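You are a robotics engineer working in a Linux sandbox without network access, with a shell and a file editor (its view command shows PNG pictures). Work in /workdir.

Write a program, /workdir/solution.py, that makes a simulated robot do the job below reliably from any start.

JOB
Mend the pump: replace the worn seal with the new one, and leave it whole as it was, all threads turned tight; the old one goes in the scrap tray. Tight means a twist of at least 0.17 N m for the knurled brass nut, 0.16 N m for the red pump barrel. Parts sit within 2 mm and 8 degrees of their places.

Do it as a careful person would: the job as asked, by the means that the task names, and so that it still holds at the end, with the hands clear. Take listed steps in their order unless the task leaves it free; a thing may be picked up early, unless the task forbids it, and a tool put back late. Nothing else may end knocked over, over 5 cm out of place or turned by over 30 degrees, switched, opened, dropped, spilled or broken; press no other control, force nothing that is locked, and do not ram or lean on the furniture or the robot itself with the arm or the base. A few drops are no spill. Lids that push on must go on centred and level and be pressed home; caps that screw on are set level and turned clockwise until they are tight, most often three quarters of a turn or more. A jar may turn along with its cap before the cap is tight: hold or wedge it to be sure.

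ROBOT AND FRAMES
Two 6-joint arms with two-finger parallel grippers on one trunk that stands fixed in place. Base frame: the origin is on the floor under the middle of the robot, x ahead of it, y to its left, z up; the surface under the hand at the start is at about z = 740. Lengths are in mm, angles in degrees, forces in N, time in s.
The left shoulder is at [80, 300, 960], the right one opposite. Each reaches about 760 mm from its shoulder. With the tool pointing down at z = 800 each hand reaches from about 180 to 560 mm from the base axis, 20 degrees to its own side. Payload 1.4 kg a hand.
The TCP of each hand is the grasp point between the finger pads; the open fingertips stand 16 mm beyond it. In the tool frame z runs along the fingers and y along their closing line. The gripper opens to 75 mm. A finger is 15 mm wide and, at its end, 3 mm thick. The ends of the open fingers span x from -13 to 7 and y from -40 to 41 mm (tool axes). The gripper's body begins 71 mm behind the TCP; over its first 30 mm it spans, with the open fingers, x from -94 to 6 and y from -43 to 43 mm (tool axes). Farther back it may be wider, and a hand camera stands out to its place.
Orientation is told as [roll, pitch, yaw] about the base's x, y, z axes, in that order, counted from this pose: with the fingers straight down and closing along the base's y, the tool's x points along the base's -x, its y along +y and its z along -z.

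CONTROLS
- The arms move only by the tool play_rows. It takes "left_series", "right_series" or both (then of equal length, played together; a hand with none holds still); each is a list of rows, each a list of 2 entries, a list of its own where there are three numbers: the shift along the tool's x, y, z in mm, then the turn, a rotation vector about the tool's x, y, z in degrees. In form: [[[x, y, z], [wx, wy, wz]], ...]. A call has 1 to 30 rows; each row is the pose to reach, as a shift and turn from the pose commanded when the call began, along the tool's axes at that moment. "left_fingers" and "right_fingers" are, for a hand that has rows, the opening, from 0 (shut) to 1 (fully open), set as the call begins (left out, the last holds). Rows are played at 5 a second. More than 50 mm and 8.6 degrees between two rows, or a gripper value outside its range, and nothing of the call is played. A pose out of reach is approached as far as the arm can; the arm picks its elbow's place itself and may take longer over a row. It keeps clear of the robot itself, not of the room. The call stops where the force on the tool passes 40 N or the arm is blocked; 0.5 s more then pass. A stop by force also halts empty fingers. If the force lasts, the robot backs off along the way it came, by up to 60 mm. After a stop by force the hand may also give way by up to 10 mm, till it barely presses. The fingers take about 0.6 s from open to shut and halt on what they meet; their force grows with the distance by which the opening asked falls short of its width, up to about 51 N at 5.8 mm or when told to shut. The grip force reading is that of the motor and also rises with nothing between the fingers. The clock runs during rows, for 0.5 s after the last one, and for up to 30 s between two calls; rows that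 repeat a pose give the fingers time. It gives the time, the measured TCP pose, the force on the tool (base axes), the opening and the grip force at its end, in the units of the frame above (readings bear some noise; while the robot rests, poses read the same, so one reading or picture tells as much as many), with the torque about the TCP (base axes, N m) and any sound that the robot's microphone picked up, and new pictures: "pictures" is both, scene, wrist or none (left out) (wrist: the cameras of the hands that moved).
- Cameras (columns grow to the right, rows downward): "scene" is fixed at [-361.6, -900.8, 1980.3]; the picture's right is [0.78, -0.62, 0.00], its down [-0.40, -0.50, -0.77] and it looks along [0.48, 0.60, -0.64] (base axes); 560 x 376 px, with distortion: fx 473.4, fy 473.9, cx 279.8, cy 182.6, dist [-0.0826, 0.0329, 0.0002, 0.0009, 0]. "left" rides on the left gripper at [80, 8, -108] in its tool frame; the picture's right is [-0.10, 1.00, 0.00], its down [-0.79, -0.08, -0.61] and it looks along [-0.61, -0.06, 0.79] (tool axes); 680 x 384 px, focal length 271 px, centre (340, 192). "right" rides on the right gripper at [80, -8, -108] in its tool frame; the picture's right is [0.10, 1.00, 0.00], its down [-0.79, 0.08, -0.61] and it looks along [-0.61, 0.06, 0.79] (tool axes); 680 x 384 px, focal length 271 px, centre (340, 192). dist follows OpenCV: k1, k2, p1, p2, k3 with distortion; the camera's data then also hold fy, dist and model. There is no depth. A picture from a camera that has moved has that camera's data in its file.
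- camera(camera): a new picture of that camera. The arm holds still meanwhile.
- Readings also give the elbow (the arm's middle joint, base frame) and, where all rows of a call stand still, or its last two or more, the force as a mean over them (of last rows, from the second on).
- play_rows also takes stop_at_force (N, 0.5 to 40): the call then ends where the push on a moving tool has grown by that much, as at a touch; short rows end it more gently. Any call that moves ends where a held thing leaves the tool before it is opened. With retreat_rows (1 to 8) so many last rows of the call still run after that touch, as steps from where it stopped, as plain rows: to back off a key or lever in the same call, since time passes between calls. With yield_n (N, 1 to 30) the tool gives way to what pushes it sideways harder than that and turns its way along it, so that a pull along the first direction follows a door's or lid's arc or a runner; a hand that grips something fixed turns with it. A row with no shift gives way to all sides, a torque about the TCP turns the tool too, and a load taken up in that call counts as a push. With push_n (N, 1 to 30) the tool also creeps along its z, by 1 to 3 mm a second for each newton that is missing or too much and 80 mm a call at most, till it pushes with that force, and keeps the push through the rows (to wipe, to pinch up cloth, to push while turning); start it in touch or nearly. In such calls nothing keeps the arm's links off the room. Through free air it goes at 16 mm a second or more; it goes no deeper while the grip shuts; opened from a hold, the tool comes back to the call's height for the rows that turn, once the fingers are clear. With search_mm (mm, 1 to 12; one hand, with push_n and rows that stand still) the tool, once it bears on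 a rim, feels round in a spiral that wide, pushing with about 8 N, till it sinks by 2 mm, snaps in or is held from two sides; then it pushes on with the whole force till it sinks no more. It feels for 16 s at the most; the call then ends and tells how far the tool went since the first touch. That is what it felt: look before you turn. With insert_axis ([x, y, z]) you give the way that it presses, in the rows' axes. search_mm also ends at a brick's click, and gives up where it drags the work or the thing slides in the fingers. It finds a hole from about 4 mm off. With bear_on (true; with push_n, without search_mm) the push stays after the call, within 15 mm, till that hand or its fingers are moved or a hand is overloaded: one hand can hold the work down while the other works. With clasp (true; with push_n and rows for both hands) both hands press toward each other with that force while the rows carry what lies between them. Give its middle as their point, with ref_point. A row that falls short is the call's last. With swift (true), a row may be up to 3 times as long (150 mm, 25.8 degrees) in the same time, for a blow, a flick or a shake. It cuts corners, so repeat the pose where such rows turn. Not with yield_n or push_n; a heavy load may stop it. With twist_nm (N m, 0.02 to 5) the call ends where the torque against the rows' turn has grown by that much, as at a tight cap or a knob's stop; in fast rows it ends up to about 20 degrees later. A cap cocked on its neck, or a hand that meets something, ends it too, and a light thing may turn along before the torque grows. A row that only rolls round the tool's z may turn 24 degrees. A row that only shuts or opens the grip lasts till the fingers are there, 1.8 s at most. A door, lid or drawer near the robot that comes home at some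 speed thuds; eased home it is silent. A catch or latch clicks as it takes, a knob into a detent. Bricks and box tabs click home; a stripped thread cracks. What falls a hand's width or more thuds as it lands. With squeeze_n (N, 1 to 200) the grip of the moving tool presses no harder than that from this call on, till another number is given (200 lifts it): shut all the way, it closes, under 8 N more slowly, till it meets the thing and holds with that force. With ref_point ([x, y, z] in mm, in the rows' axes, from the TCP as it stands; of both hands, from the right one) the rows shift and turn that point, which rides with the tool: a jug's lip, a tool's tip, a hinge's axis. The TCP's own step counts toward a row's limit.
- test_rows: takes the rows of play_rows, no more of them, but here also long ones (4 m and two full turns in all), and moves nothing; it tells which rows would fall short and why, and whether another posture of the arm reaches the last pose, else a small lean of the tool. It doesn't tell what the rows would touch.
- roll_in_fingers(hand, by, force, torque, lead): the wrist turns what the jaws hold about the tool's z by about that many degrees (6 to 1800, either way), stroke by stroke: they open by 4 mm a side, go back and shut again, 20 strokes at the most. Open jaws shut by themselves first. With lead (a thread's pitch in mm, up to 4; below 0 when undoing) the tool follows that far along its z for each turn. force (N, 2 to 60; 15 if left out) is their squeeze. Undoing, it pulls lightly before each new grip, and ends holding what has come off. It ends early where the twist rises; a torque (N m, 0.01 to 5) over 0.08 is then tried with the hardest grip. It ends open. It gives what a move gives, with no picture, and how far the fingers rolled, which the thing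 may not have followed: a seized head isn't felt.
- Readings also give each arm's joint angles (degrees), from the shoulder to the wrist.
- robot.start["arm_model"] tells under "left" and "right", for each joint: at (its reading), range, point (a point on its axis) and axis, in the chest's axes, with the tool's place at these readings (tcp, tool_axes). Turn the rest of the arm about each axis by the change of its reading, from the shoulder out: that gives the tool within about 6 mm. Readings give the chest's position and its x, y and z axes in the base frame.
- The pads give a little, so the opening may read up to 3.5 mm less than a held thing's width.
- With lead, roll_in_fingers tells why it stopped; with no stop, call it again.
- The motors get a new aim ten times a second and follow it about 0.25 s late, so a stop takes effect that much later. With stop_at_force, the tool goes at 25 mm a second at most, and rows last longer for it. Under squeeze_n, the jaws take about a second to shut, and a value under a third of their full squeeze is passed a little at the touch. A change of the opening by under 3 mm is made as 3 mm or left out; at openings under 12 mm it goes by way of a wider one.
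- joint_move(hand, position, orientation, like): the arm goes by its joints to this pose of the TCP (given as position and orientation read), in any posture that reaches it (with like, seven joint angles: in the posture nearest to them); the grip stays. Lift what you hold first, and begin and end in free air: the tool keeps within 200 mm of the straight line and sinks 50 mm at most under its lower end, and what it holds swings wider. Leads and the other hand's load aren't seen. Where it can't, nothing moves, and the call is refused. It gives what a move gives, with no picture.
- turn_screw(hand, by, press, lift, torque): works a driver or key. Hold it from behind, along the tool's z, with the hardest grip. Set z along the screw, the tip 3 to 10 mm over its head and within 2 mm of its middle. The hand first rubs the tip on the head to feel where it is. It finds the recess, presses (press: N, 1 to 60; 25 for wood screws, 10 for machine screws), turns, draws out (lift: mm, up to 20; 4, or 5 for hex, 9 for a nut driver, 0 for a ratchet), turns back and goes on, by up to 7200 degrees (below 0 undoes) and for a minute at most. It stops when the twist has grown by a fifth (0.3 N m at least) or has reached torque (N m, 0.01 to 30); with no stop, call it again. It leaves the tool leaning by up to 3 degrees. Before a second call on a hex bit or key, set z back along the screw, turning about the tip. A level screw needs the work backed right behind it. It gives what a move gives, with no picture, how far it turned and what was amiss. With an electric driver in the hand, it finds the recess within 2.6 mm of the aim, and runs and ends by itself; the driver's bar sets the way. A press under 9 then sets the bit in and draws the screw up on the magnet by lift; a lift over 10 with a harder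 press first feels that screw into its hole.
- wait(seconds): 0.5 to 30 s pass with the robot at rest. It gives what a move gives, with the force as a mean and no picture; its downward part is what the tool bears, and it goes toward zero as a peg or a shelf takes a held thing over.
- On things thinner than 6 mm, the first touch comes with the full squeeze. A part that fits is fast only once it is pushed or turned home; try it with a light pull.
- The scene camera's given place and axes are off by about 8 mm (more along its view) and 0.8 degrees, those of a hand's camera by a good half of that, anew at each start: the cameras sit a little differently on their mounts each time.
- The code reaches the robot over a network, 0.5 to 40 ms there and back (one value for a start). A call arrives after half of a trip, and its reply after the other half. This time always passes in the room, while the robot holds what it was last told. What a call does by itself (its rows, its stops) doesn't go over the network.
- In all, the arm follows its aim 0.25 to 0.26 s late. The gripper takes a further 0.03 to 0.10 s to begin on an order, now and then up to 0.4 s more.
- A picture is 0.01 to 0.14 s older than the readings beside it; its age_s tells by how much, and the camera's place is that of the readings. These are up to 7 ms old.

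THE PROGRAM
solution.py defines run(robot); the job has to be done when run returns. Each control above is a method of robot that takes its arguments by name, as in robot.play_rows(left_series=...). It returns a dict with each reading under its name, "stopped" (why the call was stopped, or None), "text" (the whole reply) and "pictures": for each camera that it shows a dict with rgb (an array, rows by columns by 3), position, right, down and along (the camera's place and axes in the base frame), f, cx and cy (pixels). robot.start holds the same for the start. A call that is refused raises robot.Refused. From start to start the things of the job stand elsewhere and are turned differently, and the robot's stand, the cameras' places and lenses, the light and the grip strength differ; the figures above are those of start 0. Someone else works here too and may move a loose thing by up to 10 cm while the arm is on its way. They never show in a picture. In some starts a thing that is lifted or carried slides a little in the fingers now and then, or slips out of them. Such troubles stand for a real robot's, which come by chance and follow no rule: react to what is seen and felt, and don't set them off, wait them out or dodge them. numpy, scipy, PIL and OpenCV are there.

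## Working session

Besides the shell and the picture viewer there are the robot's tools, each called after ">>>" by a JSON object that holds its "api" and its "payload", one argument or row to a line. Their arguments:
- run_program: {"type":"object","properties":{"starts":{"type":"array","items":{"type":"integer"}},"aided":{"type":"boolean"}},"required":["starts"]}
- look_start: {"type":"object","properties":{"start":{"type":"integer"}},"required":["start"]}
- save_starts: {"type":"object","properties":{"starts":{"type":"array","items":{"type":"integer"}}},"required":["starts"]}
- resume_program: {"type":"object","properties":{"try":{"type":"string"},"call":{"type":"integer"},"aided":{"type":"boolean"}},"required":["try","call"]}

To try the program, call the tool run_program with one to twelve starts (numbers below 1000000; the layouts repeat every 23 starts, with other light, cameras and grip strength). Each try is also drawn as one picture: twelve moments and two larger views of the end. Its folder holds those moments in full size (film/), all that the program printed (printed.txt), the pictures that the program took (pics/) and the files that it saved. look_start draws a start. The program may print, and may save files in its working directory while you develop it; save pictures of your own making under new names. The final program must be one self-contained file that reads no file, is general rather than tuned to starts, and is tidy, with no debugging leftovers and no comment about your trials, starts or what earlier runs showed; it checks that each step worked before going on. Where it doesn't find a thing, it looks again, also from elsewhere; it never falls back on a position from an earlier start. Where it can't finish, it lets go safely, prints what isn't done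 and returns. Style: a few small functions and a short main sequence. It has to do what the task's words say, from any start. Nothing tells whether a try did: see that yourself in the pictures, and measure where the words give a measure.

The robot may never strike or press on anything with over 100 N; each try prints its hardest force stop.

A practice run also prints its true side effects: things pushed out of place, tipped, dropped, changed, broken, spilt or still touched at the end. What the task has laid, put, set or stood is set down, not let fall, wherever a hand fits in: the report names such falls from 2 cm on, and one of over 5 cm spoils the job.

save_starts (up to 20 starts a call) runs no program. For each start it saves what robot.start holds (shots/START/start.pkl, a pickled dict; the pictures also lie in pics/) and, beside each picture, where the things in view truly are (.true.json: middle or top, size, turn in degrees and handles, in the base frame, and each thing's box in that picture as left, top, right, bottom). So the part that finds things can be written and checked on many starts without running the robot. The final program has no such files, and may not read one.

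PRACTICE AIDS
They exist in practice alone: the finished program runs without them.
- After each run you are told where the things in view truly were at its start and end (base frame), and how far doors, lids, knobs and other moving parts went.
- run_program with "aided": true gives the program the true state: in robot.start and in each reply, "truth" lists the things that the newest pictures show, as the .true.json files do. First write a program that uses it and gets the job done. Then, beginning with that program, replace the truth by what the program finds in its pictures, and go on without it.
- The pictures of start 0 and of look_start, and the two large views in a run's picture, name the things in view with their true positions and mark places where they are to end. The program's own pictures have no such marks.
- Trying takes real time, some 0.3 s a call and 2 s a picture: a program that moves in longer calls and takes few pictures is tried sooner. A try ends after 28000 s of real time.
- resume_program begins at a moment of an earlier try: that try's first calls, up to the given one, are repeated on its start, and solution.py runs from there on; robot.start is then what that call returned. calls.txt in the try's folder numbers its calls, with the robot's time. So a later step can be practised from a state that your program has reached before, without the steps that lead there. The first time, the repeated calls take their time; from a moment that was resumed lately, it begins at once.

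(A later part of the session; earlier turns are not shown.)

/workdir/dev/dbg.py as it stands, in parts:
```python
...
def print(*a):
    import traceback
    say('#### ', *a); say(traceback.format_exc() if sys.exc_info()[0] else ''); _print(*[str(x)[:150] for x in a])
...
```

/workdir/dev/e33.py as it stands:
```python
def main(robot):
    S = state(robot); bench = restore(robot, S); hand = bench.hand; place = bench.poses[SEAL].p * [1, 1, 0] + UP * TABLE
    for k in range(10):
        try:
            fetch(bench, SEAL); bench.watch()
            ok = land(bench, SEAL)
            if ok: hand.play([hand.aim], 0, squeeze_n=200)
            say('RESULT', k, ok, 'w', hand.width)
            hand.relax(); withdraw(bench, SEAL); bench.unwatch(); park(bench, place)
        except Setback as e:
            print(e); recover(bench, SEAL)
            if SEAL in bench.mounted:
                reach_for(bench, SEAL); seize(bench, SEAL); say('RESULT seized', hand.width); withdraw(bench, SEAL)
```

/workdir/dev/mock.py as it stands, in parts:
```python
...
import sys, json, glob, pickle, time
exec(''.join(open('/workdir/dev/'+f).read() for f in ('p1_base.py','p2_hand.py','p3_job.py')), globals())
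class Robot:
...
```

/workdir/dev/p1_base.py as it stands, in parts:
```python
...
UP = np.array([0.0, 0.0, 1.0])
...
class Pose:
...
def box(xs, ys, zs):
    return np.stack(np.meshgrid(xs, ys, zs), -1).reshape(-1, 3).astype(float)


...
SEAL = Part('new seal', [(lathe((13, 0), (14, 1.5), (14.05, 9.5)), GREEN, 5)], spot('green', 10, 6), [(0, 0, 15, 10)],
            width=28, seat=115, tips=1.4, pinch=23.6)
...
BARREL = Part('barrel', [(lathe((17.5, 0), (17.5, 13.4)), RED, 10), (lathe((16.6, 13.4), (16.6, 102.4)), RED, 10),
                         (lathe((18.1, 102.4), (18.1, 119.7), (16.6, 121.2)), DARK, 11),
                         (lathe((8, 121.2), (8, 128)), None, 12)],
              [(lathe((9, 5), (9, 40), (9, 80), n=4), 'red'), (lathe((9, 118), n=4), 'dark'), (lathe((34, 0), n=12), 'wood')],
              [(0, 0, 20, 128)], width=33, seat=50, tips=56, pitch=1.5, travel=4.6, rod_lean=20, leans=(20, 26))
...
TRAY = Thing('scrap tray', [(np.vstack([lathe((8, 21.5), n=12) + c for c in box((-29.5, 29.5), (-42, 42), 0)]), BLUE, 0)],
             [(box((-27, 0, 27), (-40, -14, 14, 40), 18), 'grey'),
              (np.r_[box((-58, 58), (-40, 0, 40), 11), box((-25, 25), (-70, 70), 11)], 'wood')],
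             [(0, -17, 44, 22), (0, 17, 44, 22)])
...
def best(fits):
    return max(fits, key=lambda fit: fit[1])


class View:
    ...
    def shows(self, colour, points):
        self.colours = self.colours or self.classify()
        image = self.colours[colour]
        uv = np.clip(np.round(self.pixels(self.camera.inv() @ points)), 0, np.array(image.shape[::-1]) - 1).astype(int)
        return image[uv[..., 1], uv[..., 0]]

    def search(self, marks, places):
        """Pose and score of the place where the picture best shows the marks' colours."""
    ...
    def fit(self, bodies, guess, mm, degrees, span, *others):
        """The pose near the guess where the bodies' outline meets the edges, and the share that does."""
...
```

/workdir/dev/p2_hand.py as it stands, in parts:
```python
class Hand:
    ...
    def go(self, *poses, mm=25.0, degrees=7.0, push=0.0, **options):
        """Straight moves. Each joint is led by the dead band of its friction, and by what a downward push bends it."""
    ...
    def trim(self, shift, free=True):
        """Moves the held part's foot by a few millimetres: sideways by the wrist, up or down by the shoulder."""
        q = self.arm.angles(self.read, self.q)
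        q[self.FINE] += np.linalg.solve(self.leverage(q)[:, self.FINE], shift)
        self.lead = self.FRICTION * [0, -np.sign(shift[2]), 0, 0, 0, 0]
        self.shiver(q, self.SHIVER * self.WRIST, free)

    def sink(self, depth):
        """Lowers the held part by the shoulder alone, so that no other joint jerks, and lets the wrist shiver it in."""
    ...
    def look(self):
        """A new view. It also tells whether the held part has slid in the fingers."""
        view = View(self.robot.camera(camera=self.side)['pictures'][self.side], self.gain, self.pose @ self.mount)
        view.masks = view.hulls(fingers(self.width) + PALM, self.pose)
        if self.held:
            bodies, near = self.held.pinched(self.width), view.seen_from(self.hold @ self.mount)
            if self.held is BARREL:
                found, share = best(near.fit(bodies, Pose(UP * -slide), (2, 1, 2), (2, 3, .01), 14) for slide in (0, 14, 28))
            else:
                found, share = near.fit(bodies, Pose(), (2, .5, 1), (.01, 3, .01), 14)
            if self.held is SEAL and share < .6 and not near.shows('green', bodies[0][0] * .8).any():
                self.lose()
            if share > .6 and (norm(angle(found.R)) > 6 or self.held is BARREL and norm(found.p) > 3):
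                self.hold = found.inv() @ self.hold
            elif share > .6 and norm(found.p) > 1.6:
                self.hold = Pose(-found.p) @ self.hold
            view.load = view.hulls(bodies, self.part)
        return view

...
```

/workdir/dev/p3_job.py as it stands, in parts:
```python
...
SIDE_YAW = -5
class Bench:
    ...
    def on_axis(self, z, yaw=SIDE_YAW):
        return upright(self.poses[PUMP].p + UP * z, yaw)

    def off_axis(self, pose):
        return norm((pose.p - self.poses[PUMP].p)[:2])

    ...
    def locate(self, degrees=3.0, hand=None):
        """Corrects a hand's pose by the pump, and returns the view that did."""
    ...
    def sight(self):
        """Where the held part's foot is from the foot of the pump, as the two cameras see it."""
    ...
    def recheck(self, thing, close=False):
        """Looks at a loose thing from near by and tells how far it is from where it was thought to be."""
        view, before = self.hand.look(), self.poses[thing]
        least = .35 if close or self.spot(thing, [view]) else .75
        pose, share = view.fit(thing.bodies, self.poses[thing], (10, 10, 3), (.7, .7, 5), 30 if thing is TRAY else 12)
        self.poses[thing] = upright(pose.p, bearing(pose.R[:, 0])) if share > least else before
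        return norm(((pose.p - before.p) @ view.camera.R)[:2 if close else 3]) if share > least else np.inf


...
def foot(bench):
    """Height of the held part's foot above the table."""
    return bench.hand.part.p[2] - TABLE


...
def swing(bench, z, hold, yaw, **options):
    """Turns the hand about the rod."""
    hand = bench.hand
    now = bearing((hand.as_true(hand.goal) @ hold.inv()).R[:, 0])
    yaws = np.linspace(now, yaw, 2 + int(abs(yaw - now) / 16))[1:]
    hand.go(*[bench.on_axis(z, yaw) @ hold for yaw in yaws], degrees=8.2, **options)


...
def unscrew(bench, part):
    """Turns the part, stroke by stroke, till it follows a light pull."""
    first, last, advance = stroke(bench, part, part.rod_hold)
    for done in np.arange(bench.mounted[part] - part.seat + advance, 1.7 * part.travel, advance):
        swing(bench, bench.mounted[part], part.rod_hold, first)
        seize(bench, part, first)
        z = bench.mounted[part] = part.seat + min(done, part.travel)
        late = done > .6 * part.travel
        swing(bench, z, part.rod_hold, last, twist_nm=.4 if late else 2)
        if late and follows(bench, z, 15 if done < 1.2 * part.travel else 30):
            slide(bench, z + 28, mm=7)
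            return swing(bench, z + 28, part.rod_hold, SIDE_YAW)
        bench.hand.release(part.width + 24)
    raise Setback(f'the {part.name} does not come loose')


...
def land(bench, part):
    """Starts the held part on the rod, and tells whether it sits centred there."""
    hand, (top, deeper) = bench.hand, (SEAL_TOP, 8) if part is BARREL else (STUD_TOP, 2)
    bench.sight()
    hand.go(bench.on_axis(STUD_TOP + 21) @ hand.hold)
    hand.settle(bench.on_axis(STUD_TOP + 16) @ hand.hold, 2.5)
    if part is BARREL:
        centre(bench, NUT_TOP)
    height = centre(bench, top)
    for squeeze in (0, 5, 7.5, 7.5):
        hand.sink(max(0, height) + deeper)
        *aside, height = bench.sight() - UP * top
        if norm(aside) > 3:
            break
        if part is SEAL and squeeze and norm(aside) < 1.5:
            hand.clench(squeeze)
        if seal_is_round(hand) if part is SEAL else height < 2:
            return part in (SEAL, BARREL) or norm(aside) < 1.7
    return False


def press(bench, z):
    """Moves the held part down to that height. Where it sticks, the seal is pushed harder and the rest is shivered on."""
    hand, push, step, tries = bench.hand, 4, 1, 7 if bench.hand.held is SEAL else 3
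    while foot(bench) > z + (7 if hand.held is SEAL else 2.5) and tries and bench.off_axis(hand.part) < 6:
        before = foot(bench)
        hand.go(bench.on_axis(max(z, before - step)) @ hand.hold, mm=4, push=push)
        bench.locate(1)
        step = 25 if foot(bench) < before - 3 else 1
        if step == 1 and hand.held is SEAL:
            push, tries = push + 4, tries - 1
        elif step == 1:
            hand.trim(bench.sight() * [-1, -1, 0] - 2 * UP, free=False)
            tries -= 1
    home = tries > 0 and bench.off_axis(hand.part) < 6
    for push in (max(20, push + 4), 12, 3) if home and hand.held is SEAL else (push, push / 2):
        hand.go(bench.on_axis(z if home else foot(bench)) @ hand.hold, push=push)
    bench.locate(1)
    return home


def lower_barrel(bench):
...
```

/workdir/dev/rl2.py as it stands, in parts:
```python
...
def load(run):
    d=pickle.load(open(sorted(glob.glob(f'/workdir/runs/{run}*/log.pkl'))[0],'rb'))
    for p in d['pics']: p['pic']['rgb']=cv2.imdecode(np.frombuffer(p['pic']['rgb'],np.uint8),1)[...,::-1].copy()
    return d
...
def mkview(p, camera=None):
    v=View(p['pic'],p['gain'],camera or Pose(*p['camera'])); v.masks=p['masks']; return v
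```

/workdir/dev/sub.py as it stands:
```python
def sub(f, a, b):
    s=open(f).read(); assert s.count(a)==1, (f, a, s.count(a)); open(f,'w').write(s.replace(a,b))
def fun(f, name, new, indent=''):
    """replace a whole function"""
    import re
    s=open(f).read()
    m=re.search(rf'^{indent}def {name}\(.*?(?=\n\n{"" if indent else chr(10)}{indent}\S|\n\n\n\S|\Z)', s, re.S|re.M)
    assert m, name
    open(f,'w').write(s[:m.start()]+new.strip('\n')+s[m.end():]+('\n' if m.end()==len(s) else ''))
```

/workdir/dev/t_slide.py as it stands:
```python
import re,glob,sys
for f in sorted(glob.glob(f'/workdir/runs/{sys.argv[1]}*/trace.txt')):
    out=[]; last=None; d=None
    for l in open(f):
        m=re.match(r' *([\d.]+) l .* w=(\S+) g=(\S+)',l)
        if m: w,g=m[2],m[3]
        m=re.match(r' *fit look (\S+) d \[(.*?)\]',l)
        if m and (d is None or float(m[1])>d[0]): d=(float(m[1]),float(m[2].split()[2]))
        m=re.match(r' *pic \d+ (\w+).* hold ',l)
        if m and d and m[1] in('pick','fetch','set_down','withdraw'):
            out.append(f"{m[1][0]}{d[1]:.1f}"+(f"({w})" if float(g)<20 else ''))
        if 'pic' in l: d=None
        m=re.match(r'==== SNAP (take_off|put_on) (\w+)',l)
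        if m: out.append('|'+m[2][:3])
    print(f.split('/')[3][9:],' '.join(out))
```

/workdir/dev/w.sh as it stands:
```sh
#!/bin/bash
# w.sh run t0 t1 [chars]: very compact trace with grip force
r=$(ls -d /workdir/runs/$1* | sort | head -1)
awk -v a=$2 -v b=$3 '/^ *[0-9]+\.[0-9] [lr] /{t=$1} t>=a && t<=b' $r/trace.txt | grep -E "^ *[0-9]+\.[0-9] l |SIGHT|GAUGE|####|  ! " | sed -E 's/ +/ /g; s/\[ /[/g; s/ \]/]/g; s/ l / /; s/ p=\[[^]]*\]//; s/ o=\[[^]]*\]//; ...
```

View /tmp/m.png

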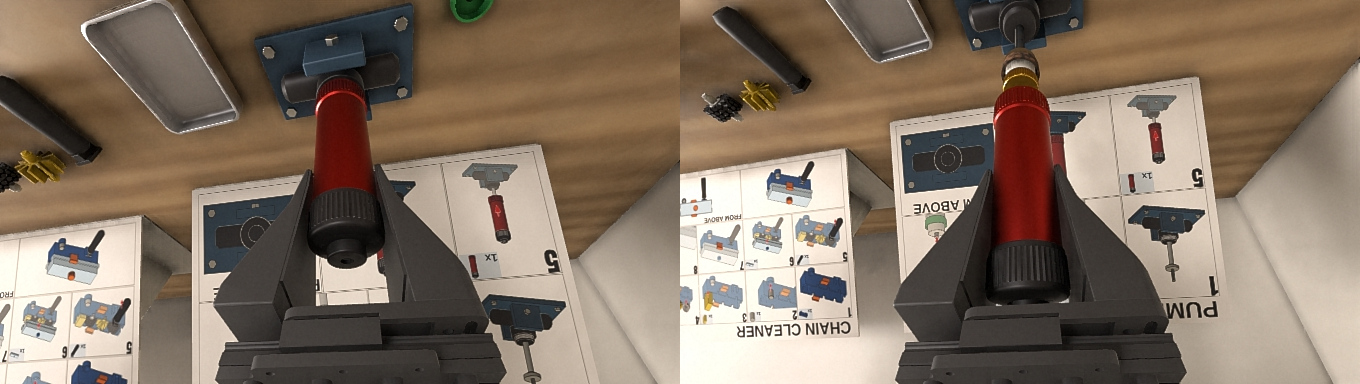

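```bash
cd /workdir/dev; cat > /tmp/t.py <<'EOF'
import sys; sys.path.insert(0,'/workdir/dev')
from rl2 import *
for run in ('054_start27','054_start23','054_start31','054_start32','054_start29','051_start42'):
  d=load(run); out=[]
  for k,p in enumerate(d['pics']):
    if p['held']!='barrel' or 'sight' in p['tag']: continue
    hold=Pose(*p['hold']); v=mkview(p,hold@Pose(*p['mount']))
    red=v.shows('red',box(-17,0,np.arange(-50,130)))
    s=np.argmax(np.correlate(red,[1]*102+[-1]*17))-50
    f,sh=v.fit(BARREL.bodies,Pose(UP*s),(2,1,2),(2,3,.01),8)
    out.append(f'{k}:{s}/{f.p[2]:.1f}/{sh:.2f}/n{red.sum()}')
  print(run,' '.join(out))
EOF
python /tmp/t.py; ./w.sh 054_start27 1133 1300 3500
```

```text
054_start27 20:-26/-29.8/0.56/n80 29:0/-1.3/0.81/n99 30:1/0.7/0.85/n101 219:-1/0.8/0.83/n99 220:-1/-0.6/0.83/n100 247:0/0.3/0.84/n100 250:0/0.8/0.81/n101 253:0/0.6/0.80/n101 256:0/1.2/0.80/n101 257:0/0.1/0.77/n104 258:0/0.3/0.79/n103 295:0/1.8/0.83/n102 296:-1/0.6/0.83/n101 299:0/1.3/0.76/n103 302:0/2.3/0.81/n100 305:0/1.8/0.81/n102 308:0/2.3/0.78/n102 309:-1/-2.4/0.82/n102 310:1/0.2/0.80/n103 345:0/0.4/0.80/n101 346:0/1.1/0.78/n100 367:0/2.5/0.84/n102 368:-1/1.2/0.84/n101 371:0/2.4/0.83/n101 372:-2/0.0/0.82/n100 375:0/1.9/0.81/n102
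054_start23 19:0/0.8/0.86/n100 20:0/0.9/0.85/n99 162:1/1.8/0.89/n99 163:-1/0.1/0.85/n101 182:0/2.1/0.85/n101 185:0/2.2/0.87/n101 188:1/2.2/0.85/n102 191:1/2.2/0.86/n102 192:-1/-0.2/0.86/n102 193:-1/-0.1/0.84/n102 218:1/2.3/0.85/n102 221:0/2.7/0.86/n101 224:1/2.9/0.86/n102 227:1/3.0/0.87/n101 228:0/-0.1/0.84/n102 229:0/-0.2/0.86/n103 252:0/2.9/0.87/n102 253:0/-0.0/0.88/n102 256:0/2.3/0.84/n101 257:-1/0.3/0.86/n101 260:0/1.9/0.84/n103
054_start31 19:-2/-1.5/0.89/n102 20:0/-0.0/0.90/n102
054_start32 20:1/1.3/0.79/n101 21:-1/-1.4/0.89/n101 172:-28/-23.8/0.96/n95 177:-1/0.8/0.89/n100 178:-1/0.9/0.89/n101 209:0/0.3/0.89/n102 210:0/0.3/0.84/n101 243:0/1.9/0.89/n102 244:-1/-0.1/0.88/n102 247:0/0.7/0.78/n102 248:0/0.6/0.78/n102 251:0/0.1/0.79/n101
054_start29 20:0/-0.3/0.87/n102 21:0/-0.3/0.87/n101 207:-1/0.7/0.88/n101 208:-1/0.7/0.84/n102 245:0/1.4/0.84/n102 246:0/1.5/0.88/n102 267:0/2.1/0.88/n101 268:-1/-0.0/0.88/n102 271:0/1.6/0.87/n101 274:0/1.5/0.85/n102 277:0/1.2/0.82/n101 278:0/1.2/0.80/n101
051_start42 28:1/1.2/0.86/n100 29:-1/0.2/0.86/n101 178:0/0.5/0.83/n102 179:0/0.6/0.81/n103 200:0/2.6/0.85/n103 201:-1/0.2/0.84/n102 204:0/2.7/0.77/n102 205:0/0.1/0.76/n102 208:0/2.2/0.78/n102 211:0/2.0/0.77/n102
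 S [0.3 -2.3 161.3] T 476, 103, 966 t1|1134.5 go F-3.6 w33.5 g53 z161.5|1137.6 settle F-0.7 w33.5 g53 z153.8|1140.8 settle F-3.2 w33.5 g54 z154.4|1143.9 settle F0.0 w33.5 g53 z157.4| S [-0.4 -0.8 157.3] T 477, 104, 961 t0|1147.6 trim F-0.5 w33.5 g53 z151.2| S [0.4 -0.4 151.5] T 478, 104, 956 t1|1151.1 trim F-1.2 w33.5 g54 z148.4| S [1.2 -0.9 148.4] T 479, 104, 953 t1|1154.6 trim F0.0 w33.5 g53 z148.3| S [1.3 -1. 147.7] T 479, 103, 952 t1|1158.1 trim F-2.6 w33.5 g54 z147.5| S [1.6 -0.3 147.8] T 479, 104, 952 t1|1161.5 trim F0.8 w33.5 g53 z148.1| S [0.5 0.4 148.2] T 479, 105, 952 t1|1165 trim F1.3 w33.5 g54 z149.1| S [0.9 -1.2 148.7] T 479, 103, 953 t1| S [0.9 -1.2 148.7] T 479, 103, 953 t1|1168.9 trim F-1.0 w33.5 g53 z136.7| S [0.7 -0.6 137.1] T 480, 103, 941 t2|1172.4 trim F-1.2 w33.5 g53 z131.9| S [1.2 -0.6 131.9] T 481, 103, 936 t3|1174.7 sink F-0.4 w33.5 g53 z123.2|1177.8 sink F-0.5 w33.5 g53 z123.2| S [0.6 -0.1 124.2] T 481, 103, 928 t4|1179.2 go F6.3 w33.5 g53 z125.9| S [0.6 -0.5 125.1] T 477, 105, 929 t0|1182.9 trim F0.3 w33.5 g54 z125.4|1183.7 go F7.3 w33.5 g53 z125.3| S [0.8 -0.4 125.1] T 477, 105, 929 t0|1187.7 trim F-1.1 w33.5 g54 z125.3|1188.4 go F1.3 w33.5 g53 z124.4| S [1.5 -0.4 125.1] T 478, 105, 929 t0|1192.4 trim F0.4 w33.5 g53 z126.|1193.2 go F2.0 w33.5 g53 z125.9|1193.9 go F0.6 w33.5 g53 z126.2|1195.1 clench F0.5 w33.5 g54 z124.7|1195.9 relax F0.6 w33.5 g54 z125.2|1197.6 go F-7.1 w33.5 g53 z168.7|1198.6 go F-3.8 w33.5 g54 z168.7|1200.3 go F0.7 w33.5 g53 z162.9| S [-1.2 0.7 162.9] T 476, 106, 967 t0|1202.6 go F-3.2 w33.5 g53 z162.8|1205.8 settle F-3.0 w33.5 g53 z155.8| S [-0.4 -0.6 155.7] T 477, 105, 960 t0|1209.4 trim F-0.7 w33.5 g53 z150.5| S [1.3 -0.9 150.6] T 479, 104, 955 t0|1213 trim F-0.8 w33.5 g53 z147.9| S [0.1 0.5 148.0] T 478, 105, 952 t1|1216.5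 trim F-0.4 w33.5 g54 z147.4| S [-0.4 0.2 147.1] T 478, 105, 951 t1|1220.2 trim F-2.0 w33.5 g53 z147.8| S [2.0 -1.2 147.6] T 480, 104, 952 t0|1223.7 trim F-2.9 w33.5 g54 z147.3| S [-1.6 0.9 147.3] T 477, 105, 952 t1|1227.3 trim F-1.5 w33.5 g54 z148.5| S [2.5 -1.7 148.7] T 480, 103, 953 t0|1231.1 trim F-2.7 w33.5 g54 z148.7| S [-0.0 0.6 148.8] T 478, 105, 953 t1|1234.7 trim F-0.2 w33.5 g53 z148.9| S [0.8 0.2 148.4] T 478, 105, 953 t1| S [0.7 0.2 148.4] T 478, 105, 953 t1|1238.8 trim F-0.9 w33.5 g54 z138.| S [2.3 -0.8 138.8] T 481, 103, 943 t1|1242.4 trim F-1.3 w33.5 g53 z133.2| S [1.8 -0.8 133.2] T 481, 103, 937 t2|1246 trim F-2.2 w33.5 g53 z130.3| S [0.9 -1.3 130.2] T 481, 103, 934 t2|1249.7 trim F-2.3 w33.5 g54 z130.1| S [0. 0.0 129.7] T 480, 104, 934 t3|1253.3 trim F-1.2 w33.5 g53 z129.6| S [0.0 -0.1 129.6] T 480, 104, 934 t3|1255.7 sink F0.5 w33.5 g53 z119.6|1258.8 sink F-1.6 w33.5 g54 z118.1| S [-1.2 0.2 117.7] T 480, 103, 922 t4|1260.2 go F2.3 w33.5 g54 z102.8|1261.5 go F2.4 w33.5 g53 z92.9|1262.2 go F-4.7 w33.5 g53 z93.1|1264.1 go F1.4 w33.5 g53 z71.6| S [0.1 -0.5 71.4] T 477, 105, 876 t0|1265.5 clench F1.9 w33.5 g53 z71.5|1266.3 go F0.5 w33.5 g53 z68.4| S [-1.6 0.5 68.1] T 476, 105, 872 t0|1270.3 trim F-1.7 w33.5 g53 z66.7|1271.1 go F0.8 w33.5 g54 z62.9| S [-1.0 0.9 63.2] T 476, 106, 867 t0|1275.1 trim F-0.4 w33.5 g53 z63.1|1275.8 go F3.0 w33.5 g54 z60.8| S [-1.1 1.2 60.9] T 476, 106, 865 t1|1279.9 trim F-0.8 w33.5 g53 z60.5|1280.6 go F3.5 w33.5 g54 z58.6|1281.4 go F3.3 w33.5 g54 z58.6|1282.5 clench F4.1 w33.5 g53 z60.|1283.3 relax F-0.6 w33.5 g54 z60.5|1286.6 go F-3.4 w33.5 g53 z165.7|1287.5 go F-3.9 w33.5 g53 z163.2|1289.3 go F1.7 w33.5 g53 z162.8| S [0.5 -0.2
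```

```bash
cd /workdir/dev; cat > t_bar.py <<'EOF'
import sys,glob,re
part=sys.argv[2]
for f in sorted(glob.glob(f'/workdir/runs/{sys.argv[1]}*/trace.txt')):
    on=False; out=[]; sunk=False
    for l in open(f):
        if 'SNAP' in l:
            if on: print(f.split('/')[-2][9:],t0,' '.join(out))
            on='land '+part in l; out=[]; sunk=False; t0=l.split()[-1]; last=''
        elif on:
            m=re.match(r' *[0-9.]+ l (\S+)',l)
            if 'SIGHT' in l:
                v=[float(x) for x in re.search(r'SIGHT \[([^]]*)\]',l).group(1).split()]
                t=re.search(r', (\d+)\)$',l.strip())
                last=f'({v[0]:.1f},{v[1]:.1f},{v[2]:.0f}t{t and t.group(1)})'
                if sunk: out.append(last)
            elif m:
                tag=m.group(1); z=re.search(r'part=\[([^]]*)\]',l); z=z and float(z.group(1).split()[2])
                F=float(re.search(r'F=\[[^,]*,[^,]*, ([^]]*)\]',l).group(1))
                if tag.startswith('sink'):
                    if not sunk: out.append(last)
                    sunk=True; out.append('sink')
                elif tag.startswith('go<press'): out.append(f'p{z or 0:.0f}F{F:.0f}')
                elif tag.startswith('clench') and 'seal' in part: out.append('c'+re.search(r'w=(\S+)',l).group(1))
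                elif 'withdraw' in tag and out[-1]!='OUT': out.append('OUT')
            elif '####' in l: out.append('SB')
EOF
python t_bar.py 054 barrel
```

```text
23 899.7 (1.1,-0.2,128t4) sink (1.0,-0.2,124t4) p126F6 (1.1,-0.0,125t0) p125F6 (1.0,0.2,125t0) p125F7 (1.1,0.2,125t0) p125F1 p125F0 OUT
23 944.0 (0.8,0.5,128t3) sink (0.7,0.4,125t4) p126F7 (1.1,0.6,124t1) p124F4 (1.6,-0.6,124t1) p125F6 (3.1,-1.9,124t1) p124F5 p125F2 OUT
23 997.9 (0.4,-0.0,128t3) sink (-0.8,0.1,115t5) p102F0 p97F0 p98F-2 (-1.8,0.5,66t2) p58F2 p58F10 (-1.2,0.8,58t0) p55F6 p55F3
24 978.2 (0.7,-0.3,128t3) sink (-2.4,-0.5,111t5) p94F1 p95F-2 p95F-3 (-1.9,0.2,67t3) p58F3 p57F9 (-1.3,0.5,57t0) p54F6 p54F2
26 954.5 (0.7,-0.8,128t3) sink (-1.4,0.1,118t4) p103F0 p96F-2 p97F-4 (-0.5,0.8,69t2) p58F0 p58F10 (-1.6,1.0,58t0) p55F5 (-0.2,0.3,54t0) p54F1 p55F1
27 1133.2 (1.3,-0.6,132t3) sink (0.7,-0.2,124t4) p126F6 (0.6,-0.6,125t0) p125F7 (0.8,-0.4,125t0) p124F1 (1.5,-0.5,125t0) p126F2 p126F1 OUT
27 1201.3 (0.1,-0.2,130t3) sink (-1.3,0.3,118t4) p103F2 p93F2 p93F-5 (0.1,-0.6,71t0) p68F0 (-1.7,0.6,68t0) p63F1 (-1.0,0.9,63t0) p61F3 (-1.2,1.3,61t1) p59F4 p59F3 OUT
27 1290.3 (4.9,-2.0,143t1) sink (4.7,-1.9,143t2) OUT
27 1354.5 (1.4,-0.1,130t3) sink (-1.6,0.2,116t4) p98F-1 p90F1 p91F-4 (-1.1,0.1,67t0) p59F-1 p59F9 (-1.5,0.6,58t1) p55F6 p55F2
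29 1158.6 (3.2,-0.6,142t2) sink (3.2,-0.7,142t2) OUT
29 1229.2 (0.3,0.1,126t3) sink (-0.3,0.7,120t4) p105F-0 p90F1 p91F-0 (0.9,-0.2,69t0) p65F1 (-1.5,1.1,64t0) p59F1 (-1.6,1.2,60t1) p54F-0 p54F6 p54F4
32 937.0 (2.8,-1.1,142t2) sink (3.1,-1.3,142t2) OUT
32 994.6 (0.9,-0.1,129t3) sink (-1.4,0.2,118t4) p102F2 p92F2 p92F-2 (0.7,-0.0,67t1) p57F-2 p56F10 (-1.8,0.8,58t1) p55F7 p55F2
34 971.4 (0.8,-0.1,130t3) sink (-1.0,1.1,115t4) p98F1 p94F-4 p94F-2 (-1.9,0.7,68t2) p57F2 p58F5 (-1.4,1.0,57t1) p54F6 p54F1
37 1036.5 (0.9,-0.8,131t3) sink (-0.6,0.7,117t5) p100F0 p92F-2 p93F-0 (-0.7,-0.3,71t0) p66F0 p53F7 p54F8 p54F3
38 940.2 (0.2,0.5,126t4) sink (-2.3,-0.3,112t6) p90F-0 p93F-2 p94F-1 (-1.2,0.4,66t2) p58F5 p58F10 (-1.4,0.4,58t1) p54F9 p54F6
39 976.8 (0.6,-0.4,128t3) sink (-1.9,1.0,113t5) p96F0 p91F0 p93F-0 (0.8,-1.0,71t1) p62F-1 p58F10 p59F8 (-2.2,0.5,58t1) p55F6 p55F2
42 975.3 (1.4,-0.2,128t3) sink (-1.1,1.1,116t4) p96F0 p90F-2 p89F-3 (-1.0,-0.4,66t0) p61F2 (-1.4,0.8,62t0) p57F3 (-1.6,0.1,57t0) p54F7 p54F-0
```

```bash
cd /workdir/dev; python t_bar.py 054 "new seal"; python t_slide.py 054 | cut -c1-400
```

```text
23 474.5 (1.4,-0.1,145t1) sink (0.5,-0.0,141t0) sink (0.1,-0.1,141t1) c28.1 c27.6 p141F6 p140F8 p139F9 p131F11 p115F19 p115F19 p117F12 p118F4
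24 543.8 (1.2,-0.5,146t1) sink (1.1,-0.7,141t4) sink (2.1,-0.9,140t9) c27.4 p140F5 p139F9 p138F8 p130F13 p114F20 p114F18 p115F15 p116F1
26 516.7 (1.2,-0.3,145t1) sink (0.2,0.0,141t2) sink (0.3,-0.0,141t2) c27.5 c26.9 p141F4 p140F6 p129F7 p116F15 p115F22 p116F15 p118F8
27 585.1 (1.1,-1.1,149t1) sink (1.4,-0.6,147t1) sink SB
29 619.6 (0.5,-0.1,146t2) sink (1.4,-0.3,143t2) sink (2.4,-1.7,142t3) sink (3.4,-2.1,142t9) c13.0 OUT c13.0
29 710.4 (1.0,-0.2,147t0) sink (1.0,-0.1,141t8) c26.9 p141F6 p141F6 p140F10 p133F13 p117F19 p114F21 p118F15 p120F8
32 519.1 (0.5,-0.5,148t1) sink (-0.5,-0.1,141t2) sink (-0.5,-0.2,141t2) c27.4 c26.7 p142F6 p141F6 p135F7 p118F15 p114F20 p117F12 p119F4
34 492.1 (0.8,-0.6,145t1) sink (0.5,-0.2,142t1) sink (0.6,-0.2,141t2) c21.8 sink (1.4,-0.2,142t6) c18.3 sink (1.6,-0.3,142t6) c12.9 OUT c12.9
34 576.8 (1.2,-0.7,145t1) sink (0.6,-0.1,141t3) c27.7 p140F6 p139F7 p137F10 p121F8 p113F22 p115F14 p116F7
37 531.2 (0.2,-0.1,148t1) sink (-0.2,0.3,142t1) sink SB
38 501.7 (1.2,-0.3,146t2) sink (0.4,-0.1,142t2) sink (0.5,-0.1,141t3) c27.4 c26.8 p141F6 p142F5 p135F8 p118F16 p116F22 p118F16 p118F6
39 564.4 (1.0,-0.7,147t0) sink (-0.2,-0.1,141t1) sink (-0.3,-0.1,141t2) c27.6 c26.9 p141F6 p140F9 p138F11 p129F10 p115F19 p115F21 p117F15 p119F6
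42 518.7 (0.3,-0.6,147t1) sink (0.5,-0.2,141t2) sink (0.5,-0.1,141t1) c27.3 c26.8 p141F7 p141F7 p140F10 p129F12 p118F21 p118F22 p119F12 p121F8
23 |bar w0.8 s0.9 |nut w0.1 s0.1 |spr w-1.2 s1.2 |wor w0.7 s0.4 |new p-1.8(23.9) f-0.8(23.9) |spr p-0.9 f-0.7 |nut p-1.1 f0.0 |bar p1.6 f0.0 w-0.2 f-0.2 w-0.0 f-0.1
24 |bar w0.1 s-0.3 |nut w-0.2 s-0.2 |spr w-1.2 s-1.0 |wor w0.4 s-0.4 |new p-4.9(23.8) f-1.1(23.8) s0.9 p-1.4(23.0) f-0.3(23.0) |spr p-2.2 f-0.9 |nut p-1.9 f-0.6 |bar p1.1 f0.7
26 |bar w-1.8 s-0.1 |nut w-0.6 s0.1 |spr w0.5 s1.1 |wor w-0.5 s-0.5 |new p-0.7(23.8) f-1.1(23.8) |spr p2.0 f-2.1 |nut p-0.8 f-0.2 |bar p1.6 f0.3
27 |bar w3.7 |bar w-1.3 s0.8 |nut w-0.1 s0.1 |spr w0.8 s-1.1 |wor w-1.9 s-0.5 |new p-1.4(23.8) f-2.1(23.8) |new |spr p-1.7 f1.4 |nut p-0.7 f-0.2 w1.1 f1.3 w0.2 f0.2 |bar p14.1 f12.5 w0.2 f0.2 w-2.4 f0.1 w0.4 f0.9
29 |bar w-0.3 s-0.3 |nut w-0.0 s0.1 |spr w0.1 s-1.3 |wor w0.6 s0.6 |new p-1.0(23.7) f-1.8(23.7) s0.8 p-1.3(23.5) f-1.6(23.5) w-0.1 f-0.0 s-0.2 p-1.1(22.4) f-1.0(22.4) |spr p-0.9 f0.5 |nut p-0.6 f-0.8 |bar p0.7 f0.7 w1.4 f1.5
31 |bar w12.4 s0.0 |nut w-0.5 s-0.2 |spr w1.1 s0.5 |wor w0.2 s-0.5
32 |bar w1.4 s-1.4 |nut w0.1 s0.4 |spr w-0.5 s0.7 |wor w-0.1 s-0.2 |new p-1.7(22.8) f-0.6(22.8) |spr p-1.0 f1.8 |nut p-1.3 f-0.2 |bar p4.2 p14.8 f14.8 w14.3 f0.3
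34 |bar w-0.9 s-1.4 |nut w0.3 s0.4 |spr w-0.1 s-1.3 |wor w-0.3 s0.0 |new p-1.8(21.8) f-1.0(21.8) w1.0 f1.1 s0.6 p-1.9(22.6) f-0.9(22.6) |spr p-1.1 f-1.4 |nut p-1.4 f-0.2 |bar p0.5 f1.0
37 |bar w-0.5 s0.0 |nut w-0.3 s-0.1 |spr w-0.5 s-0.9 |wor w0.5 s0.6 |new p-1.2(23.7) f-0.7(23.9) |new |spr p0.8 f3.8 s-4.3 p-1.2 f-1.2 |nut p-0.7 f-0.8 |bar p2.0 f0.1
38 |bar w13.2 s-0.9 |nut w0.7 s0.8 |spr w-2.6 s0.1 |wor w1.3 s1.2 |new p-1.4(23.8) f-1.4(23.8) |spr p-1.2 f-0.2 |nut p-1.1 f-0.2 |bar p0.7 f-0.0
39 |bar w13.0 s-1.0 |nut w-0.9 s-0.2 |spr w0.5 s-1.3 |wor w0.4 s0.5 |new p-2.5(23.7) f-1.2(23.7) s0.3 p-1.2(23.7) f-0.9(23.5) |spr p-1.4 f-0.4 |nut p-1.5 f-0.7 |bar p-0.6 f0.1
42 |bar w11.9 s13.3 |nut w0.9 s0.9 |spr w0.2 s-2.2 |wor w0.2 s-0.0 |new p-3.1(23.7) f0.4(23.7) |spr p-1.6 f-0.1 |nut p-1.5 f-0.4 |bar p1.1 f0.9
```

```bash
cd /workdir/dev; ./w.sh 054_start27 610 660 1700; echo; ./w.sh 054_start37 545 590 1500; grep -n "pic .*gauge" ../runs/054_start27/trace.txt | sed -n 5,6p;  grep -n "pic .*gauge" ../runs/054_start37/trace.txt | sed -n 3,4p
```

```text
 613 trim F0.6 w23.8 g2 z148.6| S [1.4 -0.4 148.5] T 478, 104, 892 t1| 616.4 trim F-0.5 w23.8 g2 z148.8| S [1.1 -1.1 148.5] T 478, 104, 892 t1| 619.8 trim F-0.6 w23.8 g2 z148.3| 621.5 sink F0.6 w23.8 g2 z148.2| 624.6 sink F1.0 w23.8 g2 z147.3| S [1.3 -0.6 147.4] T 478, 104, 891 t1| 626.6 sink F-0.2 w23.8 g2 z141.1| 628.2 sink F1.1 w23.8 g2 z141.4| ! stopped in row 3 (left hand): the held thing left the tool|#### Setback: the new seal is not in the fingers| 632.6 relax F-2.5 w23.8 g2| 633.6 release F-0.6 w51.8 g0| 634.3 go F-1.3 w51.8 g0| 635.0 go F-3.4 w51.8 g0| 636.8 go F0.5 w51.8 g0| GAUGE new seal 141.7 T 477, 105, 885 t1| 645.7 go F1.2 w51.8 g0| 647.4 go F-1.2 w51.8 g0| 648.3 go F0.7 w51.8 g0| 651.6 settle F-0.1 w51.8 g0|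 654.7 settle F-0.4 w51.8 g0| 657.8 settle F-0.2 w51.8 g0| 658.8 grip F0.8 w26.3 g55|


 545.7 trim F-1.6 w23.9 g2 z147.9| S [1.2 -1. 147.1] T 478, 105, 892 t1| 549.1 trim F0.0 w23.9 g3 z147.7| S [0.2 -0.1 147.7] T 477, 105, 892 t1| 551.1 sink F0.7 w23.7 g2 z141.9| 554.3 sink F-0.1 w23.9 g2 z140.5| S [-0.1 0.3 142.0] T 477, 106, 886 t1| 557.0 sink F0.4 w23.7 g2 z142.2| ! stopped in row 6 (left hand): the held thing left the tool|#### Setback: the new seal is not in the fingers| 561.3 relax F-1.1 w23.9 g2| 562.2 release F-1.4 w52.0 g0| 562.9 go F-0.4 w52.0 g0| 563.6 go F-4.2 w52.0 g0| 565.4 go F1.5 w52.0 g0| GAUGE new seal 139.0 T 477, 106, 885 t8| 574.3 go F-1.8 w52.0 g0| 576.0 go F3.0 w52.0 g0| 577.1 go F2.3 w52.0 g0| 580.4 settle F-0.7 w52.0 g0| 583.5 settle F-0.6 w52.0 g0| 584.5 grip F0.8 w26.9 g53| 589.2 clench F0.1 w27.8 g53 z138.9| 590.0 go F3.3 w27.8 g53 z134.8|

666:       pic 101 locate<gauge<inspect
669:       pic 102 side_view<gauge<inspect
535:       pic 84 locate<gauge<inspect
538:       pic 85 side_view<gauge<inspect
```

```bash
cd /workdir/dev; cat > ed.py <<'EOF'
from sub import *
sub('p3_job.py', """        pose, share = view.fit(thing.bodies, self.poses[thing], (10, 10, 3), (.7, .7, 5), 30 if thing is TRAY else 12)
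""", """        pose, share = best(view.fit(thing.bodies, guess, (10, 10, 3), (.7, .7, 5), 30 if thing is TRAY else 12)
                           for guess in {before, self.poses[thing]})
""")
sub('p2_hand.py', """                found, share = best(near.fit(bodies, Pose(UP * -slide), (2, 1, 2), (2, 3, .01), 14) for slide in (0, 14, 28))
""", """                red = near.shows('red', box(-17, 0, np.arange(-50, 130)))
                slide = np.argmax(np.correlate(red, [1] * 102 + [-1] * 17)) - 50
                found, share = near.fit(bodies, Pose(UP * slide), (2, 1, 2), (2, 3, .01), 8)
""")
sub('p3_job.py', """    for squeeze in (0, 5, 7.5, 7.5):
        hand.sink(max(0, height) + deeper)
""", """    for squeeze in (5, 5, 7.5, 7.5):
        with suppress(Setback):  # once it rests on the rod's end, the seal may lie loose between the fingers
            hand.sink(max(0, height) + deeper)
        hand.held = part
""")
sub('p3_job.py', "if part is SEAL and squeeze and norm(aside) < 1.5:", "if part is SEAL and norm(aside) < 1.5 and height < .8:")
fun('p3_job.py', 'press', '''
def press(bench, z):
    """Moves the held part down to that height. Where it sticks, it is pushed harder, and all but the seal are shivered on."""
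    hand, seal = bench.hand, bench.hand.held is SEAL
    push, step, tries = 4, 1, 7 if seal else 4
    while foot(bench) > z + (7 if seal else 2.5) and tries and bench.off_axis(hand.part) < 6:
        before = foot(bench)
        hand.go(bench.on_axis(max(z, before - step)) @ hand.hold, mm=4, push=push)
        bench.locate(1)
        step = 25 if foot(bench) < before - 3 else 1
        if step == 1:
            push, tries = push + {SEAL: 4, BARREL: 2}.get(hand.held, 0), tries - 1
        if step == 1 and not seal:
            hand.trim(bench.sight() * [-1, -1, 0] - 2 * UP, free=False)
    home = tries > 0 and bench.off_axis(hand.part) < 6
    for push in (max(20, push + 4), 12, 3) if home and seal else (4, 2):
        hand.go(bench.on_axis(z if home else foot(bench)) @ hand.hold, push=push)
    bench.locate(1)
    return home
''')
sub('p3_job.py', """            slide(bench, z + 28, mm=7)
            return swing(bench, z + 28, part.rod_hold, SIDE_YAW)
""", """            slide(bench, z + 28, mm=7)
            bench.hand.look()
            if foot(bench) > z + 10:
                return swing(bench, z + 28, part.rod_hold, SIDE_YAW)
""")
EOF
PYTHONPATH=. python ed.py; python mock.py 0; cat res2.py; python res2.py e33.py "054_start27:put_on new seal" "054_start34:put_on new seal"; python t_bar.py 054 nut | cut -c1-250; python t_bar.py 054 spreader | cut -c1-250
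```

```text
0 {'Setback: the barrel does not come loose', 'Stopped: the barrel keeps going wrong. Not done:'} t 839 calls 399 pics 121 unreached set() {} 3
# res2.py main.py run:snapname[:k] ...  -> builds solution.py with several snaps; main uses state(robot)
import sys, pickle, glob, subprocess
SS=[]
for a in sys.argv[2:]:
    run,name,*k=a.split(':'); run='/workdir/runs/'+run
    d=pickle.load(open(run+'/log.pkl','rb'))
    calls=[l.split() for l in open(run+'/calls.txt')]
    calls=[(int(c[0]),float(c[1]),c[3]) for c in calls if c and c[0].isdigit()]
    s=[s for s in d['snaps'] if s['name'].startswith(name)][int(k[0]) if k else 0]
    s['call']=s['calls']+len(calls)-d['ncalls']; SS.append(s)
    print(run.split('/')[-1],s['name'],s['time'],'call',s['call'],calls[s['call']-1])
open('/tmp/S.py','w').write('SS = '+repr(SS)+"\ndef state(robot): return min(SS, key=lambda s: abs(s['time'] - robot.start['time']))\n"+open(sys.argv[1]).read())
subprocess.run(['./build.sh','/tmp/S.py'])
054_start27 put_on new seal 555.5 call 301 (301, 555.5, 'camera')
054_start34 put_on new seal 468.6 call 254 (254, 468.6, 'camera')
23 608.3 (0.8,-0.7,146t1) sink (0.2,0.0,140t0) p141F5 p141F3
24 667.0 (1.7,-0.7,147t1) sink (0.4,-0.4,140t0) p140F5 p139F0
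26 638.8 (0.7,-0.2,146t1) sink (-0.7,-0.1,141t0) p141F5 p141F2
27 755.3 (0.8,0.0,146t2) sink (-1.6,0.1,141t6) p142F5 p142F4 OUT
27 801.0 (0.6,-0.1,146t6) sink (-1.2,0.3,142t5) p143F6 p143F3 OUT
27 843.1 (1.1,-0.1,147t6) sink (0.0,0.0,140t0) p140F5 p141F4
29 847.6 (0.7,-0.5,146t2) sink (-0.7,0.2,141t0) p141F4 p141F2
32 651.9 (-0.1,-0.1,143t1) sink (-0.4,0.1,140t0) p140F6 p141F4
34 688.6 (1.0,-0.1,146t1) sink (0.5,-0.2,141t0) p140F4 p141F1
37 739.9 (0.2,-0.6,144t2) sink (0.4,0.1,140t0) p141F5 p142F3
38 637.9 (0.9,0.1,144t1) sink (-0.3,0.0,140t0) p140F6 p140F1
39 683.6 (0.2,0.4,144t2) sink (0.5,-0.0,140t0) p140F5 p140F-0
42 653.4 (1.0,-0.2,146t1) sink (-0.0,-0.2,141t0) p140F4 p140F2
23 546.9 (1.1,0.3,147t1) sink (0.1,0.3,141t1) p131F1 p117F6 p118F3 p119F4
24 606.6 (0.1,-0.0,144t1) sink (-0.2,-0.4,141t2) p126F0 p118F9 p120F7 p121F6
26 587.5 (0.9,-0.4,147t2) sink (0.6,-0.4,139t3) p125F0 p117F6 p122F5 p122F3
27 701.1 (0.9,-0.9,147t1) sink (0.8,-0.1,140t1) p126F1 p117F8 p119F9 p119F3
29 781.8 (1.4,-0.7,147t1) sink (0.1,-0.7,139t2) p124F0 p116F8 p118F8 p119F4
32 578.9 (0.8,-0.8,146t2) sink (0.3,-0.3,139t3) p125F1 p119F10 p121F9 (0.0,-0.2,121t1) p122F3 (0.7,-0.5,121t1) p121F3 (2.3,-1.3,122t1) p128F5 p129F-2
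34 637.1 (1.4,-0.2,147t1) sink (0.4,-0.2,139t2) p124F1 p117F8 p119F6 p120F6
37 676.1 (0.1,-0.5,146t1) sink (0.2,-0.7,141t2) p128F2 p117F7 p118F6 p119F4
38 572.2 (1.4,-0.8,146t1) sink (-0.1,-0.4,140t2) p126F2 p124F9 (-0.4,-0.3,126t0) p119F2 p118F9 p118F6
39 630.2 (1.1,-0.4,146t0) sink (-0.1,-0.0,140t1) p125F-1 p117F9 p119F9 p119F6
42 592.2 (1.5,-0.5,147t1) sink (0.9,-0.3,142t1) p128F1 p118F7 p120F6 p120F3
```

```bash
cd /workdir/dev; sed -i "s/^View.shows=.*/View.shows=lambda v,c,p:(p[...,2]>=0)\&(p[...,2]<102) if c=='red' and len(p)==180 else np.ones(p.shape[:-1],bool)/" mock.py; python mock.py 0
```

```text
0 {'The pump is mended.'} t 878 calls 414 pics 179 unreached set() {} 4
```

>>> {"api": "resume_program", "payload": {
  "try": "054_start27",
  "call": 301,
  "aided": true
}}

```text
start 27: the program ran to its end; ended at 1232 s after 557 calls; force stops 1, the hardest at 40 N; side effects: none; picture: runs/055_start27/film.png
truly, at the start (base frame, mm): new seal middle [444.0, 208.0, 745.0], turned -18.0 degrees; red pump barrel middle [477.0, 105.0, 854.0], turned -90.0 degrees; scrap top [449.0, -30.0, 744.0], turned -87.0 degrees; brush wheel middle [437.0, -290.0, 756.0], turned -75.0 degrees; brush wheel middle [517.0, -300.0, 756.0], turned -84.0 degrees; front orange clip middle [432.0, -433.0, 776.0], turned to 80.0 degrees (shut 0.0, open 80.0); paddle wheel middle [512.0, -235.0, 756.0], turned -100.0 degrees; black handle middle [470.0, -180.0, 751.0], turned -86.0 degrees; blue cleaner tub middle [461.0, -425.0, 764.0], turned -90.0 degrees; back orange clip middle [512.0, -433.0, 776.0], turned to 80.0 degrees (shut 0.0, open 80.0); yellow sponge middle [437.0, -550.0, 767.0], turned -76.0 degrees; scrap tray middle [449.0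, -30.0, 751.0], turned -87.0 degrees; leaflet middle [726.0, -425.0, 873.0], turned -90.0 degrees; leaflet middle [694.0, 97.0, 873.0], turned -91.0 degrees; clear cleaner lid middle [517.0, -615.0, 758.0], turned -87.0 degrees
truly, at the end (base frame, mm): new seal middle [447.0, 208.0, 745.0], turned -30.0 degrees; white spreader middle [326.0, 182.0, 748.0], turned -106.0 degrees; knurled brass nut middle [325.0, 31.0, 744.0], turned -99.0 degrees; red pump barrel middle [396.0, 360.0, 804.0], turned 86.0 degrees; worn seal middle [446.0, -34.0, 749.0], turned -124.0 degrees; scrap top [449.0, -30.0, 744.0], turned -87.0 degrees; front orange clip middle [432.0, -433.0, 776.0], turned to 80.0 degrees (shut 0.0, open 80.0); scrap tray middle [449.0, -30.0, 751.0], turned -87.0 degrees; brush wheel middle [437.0, -290.0, 756.0], turned -75.0 degrees; leaflet middle [694.0, 97.0, 873.0], turned -91.0 degrees; blue cleaner tub middle [461.0, -425.0, 764.0], turned -90.0 degrees; back orange clip middle [512.0, -433.0, 776.0], turned to 80.0 degrees (shut 0.0, open 80.0); brush wheel middle [517.0, -300.0, 756.0], turned -84.0 degrees; yellow sponge middle [437.0, -550.0, 767.0], turned -76.0 degrees; paddle wheel middle [512.0, -235.0, 756.0], turned -100.0 degrees; black handle middle [470.0, -180.0, 751.0], turned -86.0 degrees
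truly, parts that move: front orange clip turns from 0 (shut) to 80 (open) degrees: 80 at the start, 80 to 80 on the way, 80 at the end; back orange clip turns from 0 (shut) to 80 (open) degrees: 80 at the start, 80 to 80 on the way, 80 at the end
real 1144 cpu 29 pics 239 last land new seal
```

>>> {"api": "resume_program", "payload": {
  "try": "054_start34",
  "call": 254,
  "aided": true
}}

```text
start 34: the program ran to its end; ended at 1209 s after 607 calls; force stops 0; side effects: none; picture: runs/056_start34/film.png
truly, at the start (base frame, mm): new seal middle [545.0, -15.0, 745.0], turned -47.0 degrees; red pump barrel middle [477.0, 105.0, 854.0], turned -90.0 degrees; scrap top [370.0, -38.0, 744.0], turned -134.0 degrees; brush wheel middle [437.0, -290.0, 756.0], turned -75.0 degrees; brush wheel middle [517.0, -300.0, 756.0], turned -84.0 degrees; front orange clip middle [432.0, -433.0, 776.0], turned to 80.0 degrees (shut 0.0, open 80.0); paddle wheel middle [512.0, -235.0, 756.0], turned -100.0 degrees; black handle middle [470.0, -180.0, 751.0], turned -86.0 degrees; blue cleaner tub middle [461.0, -425.0, 764.0], turned -90.0 degrees; back orange clip middle [512.0, -433.0, 776.0], turned to 80.0 degrees (shut 0.0, open 80.0); yellow sponge middle [437.0, -550.0, 767.0], turned -76.0 degrees; scrap tray middle [370.0, -38.0, 751.0], turned -134.0 degrees; leaflet middle [726.0, -425.0, 873.0], turned -90.0 degrees; clear cleaner lid middle [517.0, -615.0, 758.0], turned -87.0 degrees; leaflet middle [764.0, 46.0, 873.0], turned -80.0 degrees
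truly, at the end (base frame, mm): new seal middle [368.0, 220.0, 745.0], turned 28.0 degrees; white spreader middle [317.0, 63.0, 748.0], turned -143.0 degrees; knurled brass nut middle [316.0, 173.0, 744.0], turned -74.0 degrees; red pump barrel middle [394.0, 371.0, 804.0], turned -3.0 degrees; worn seal middle [371.0, -39.0, 749.0], turned -133.0 degrees; scrap top [370.0, -38.0, 744.0], turned -134.0 degrees; front orange clip middle [432.0, -433.0, 776.0], turned to 80.0 degrees (shut 0.0, open 80.0); brush wheel middle [437.0, -290.0, 756.0], turned -75.0 degrees; scrap tray middle [370.0, -38.0, 751.0], turned -134.0 degrees; blue cleaner tub middle [461.0, -425.0, 764.0], turned -90.0 degrees; back orange clip middle [512.0, -433.0, 776.0], turned to 80.0 degrees (shut 0.0, open 80.0); yellow sponge middle [437.0, -550.0, 767.0], turned -76.0 degrees; paddle wheel middle [512.0, -235.0, 756.0], turned -100.0 degrees; black handle middle [470.0, -180.0, 751.0], turned -86.0 degrees; clear cleaner lid middle [517.0, -615.0, 758.0], turned -87.0 degrees; leaflet middle [764.0, 46.0, 873.0], turned -80.0 degrees
truly, parts that move: front orange clip turns from 0 (shut) to 80 (open) degrees: 80 at the start, 80 to 80 on the way, 80 at the end; back orange clip turns from 0 (shut) to 80 (open) degrees: 80 at the start, 80 to 80 on the way, 80 at the end
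there is no free way for the hand
there is no free way for the hand
there is no free way for the hand
there is no free way for the hand
there is no free way for the hand
there is no free way for the hand
there is no free way for the hand
real 1258 cpu 36 pics 245 last recover new seal
```

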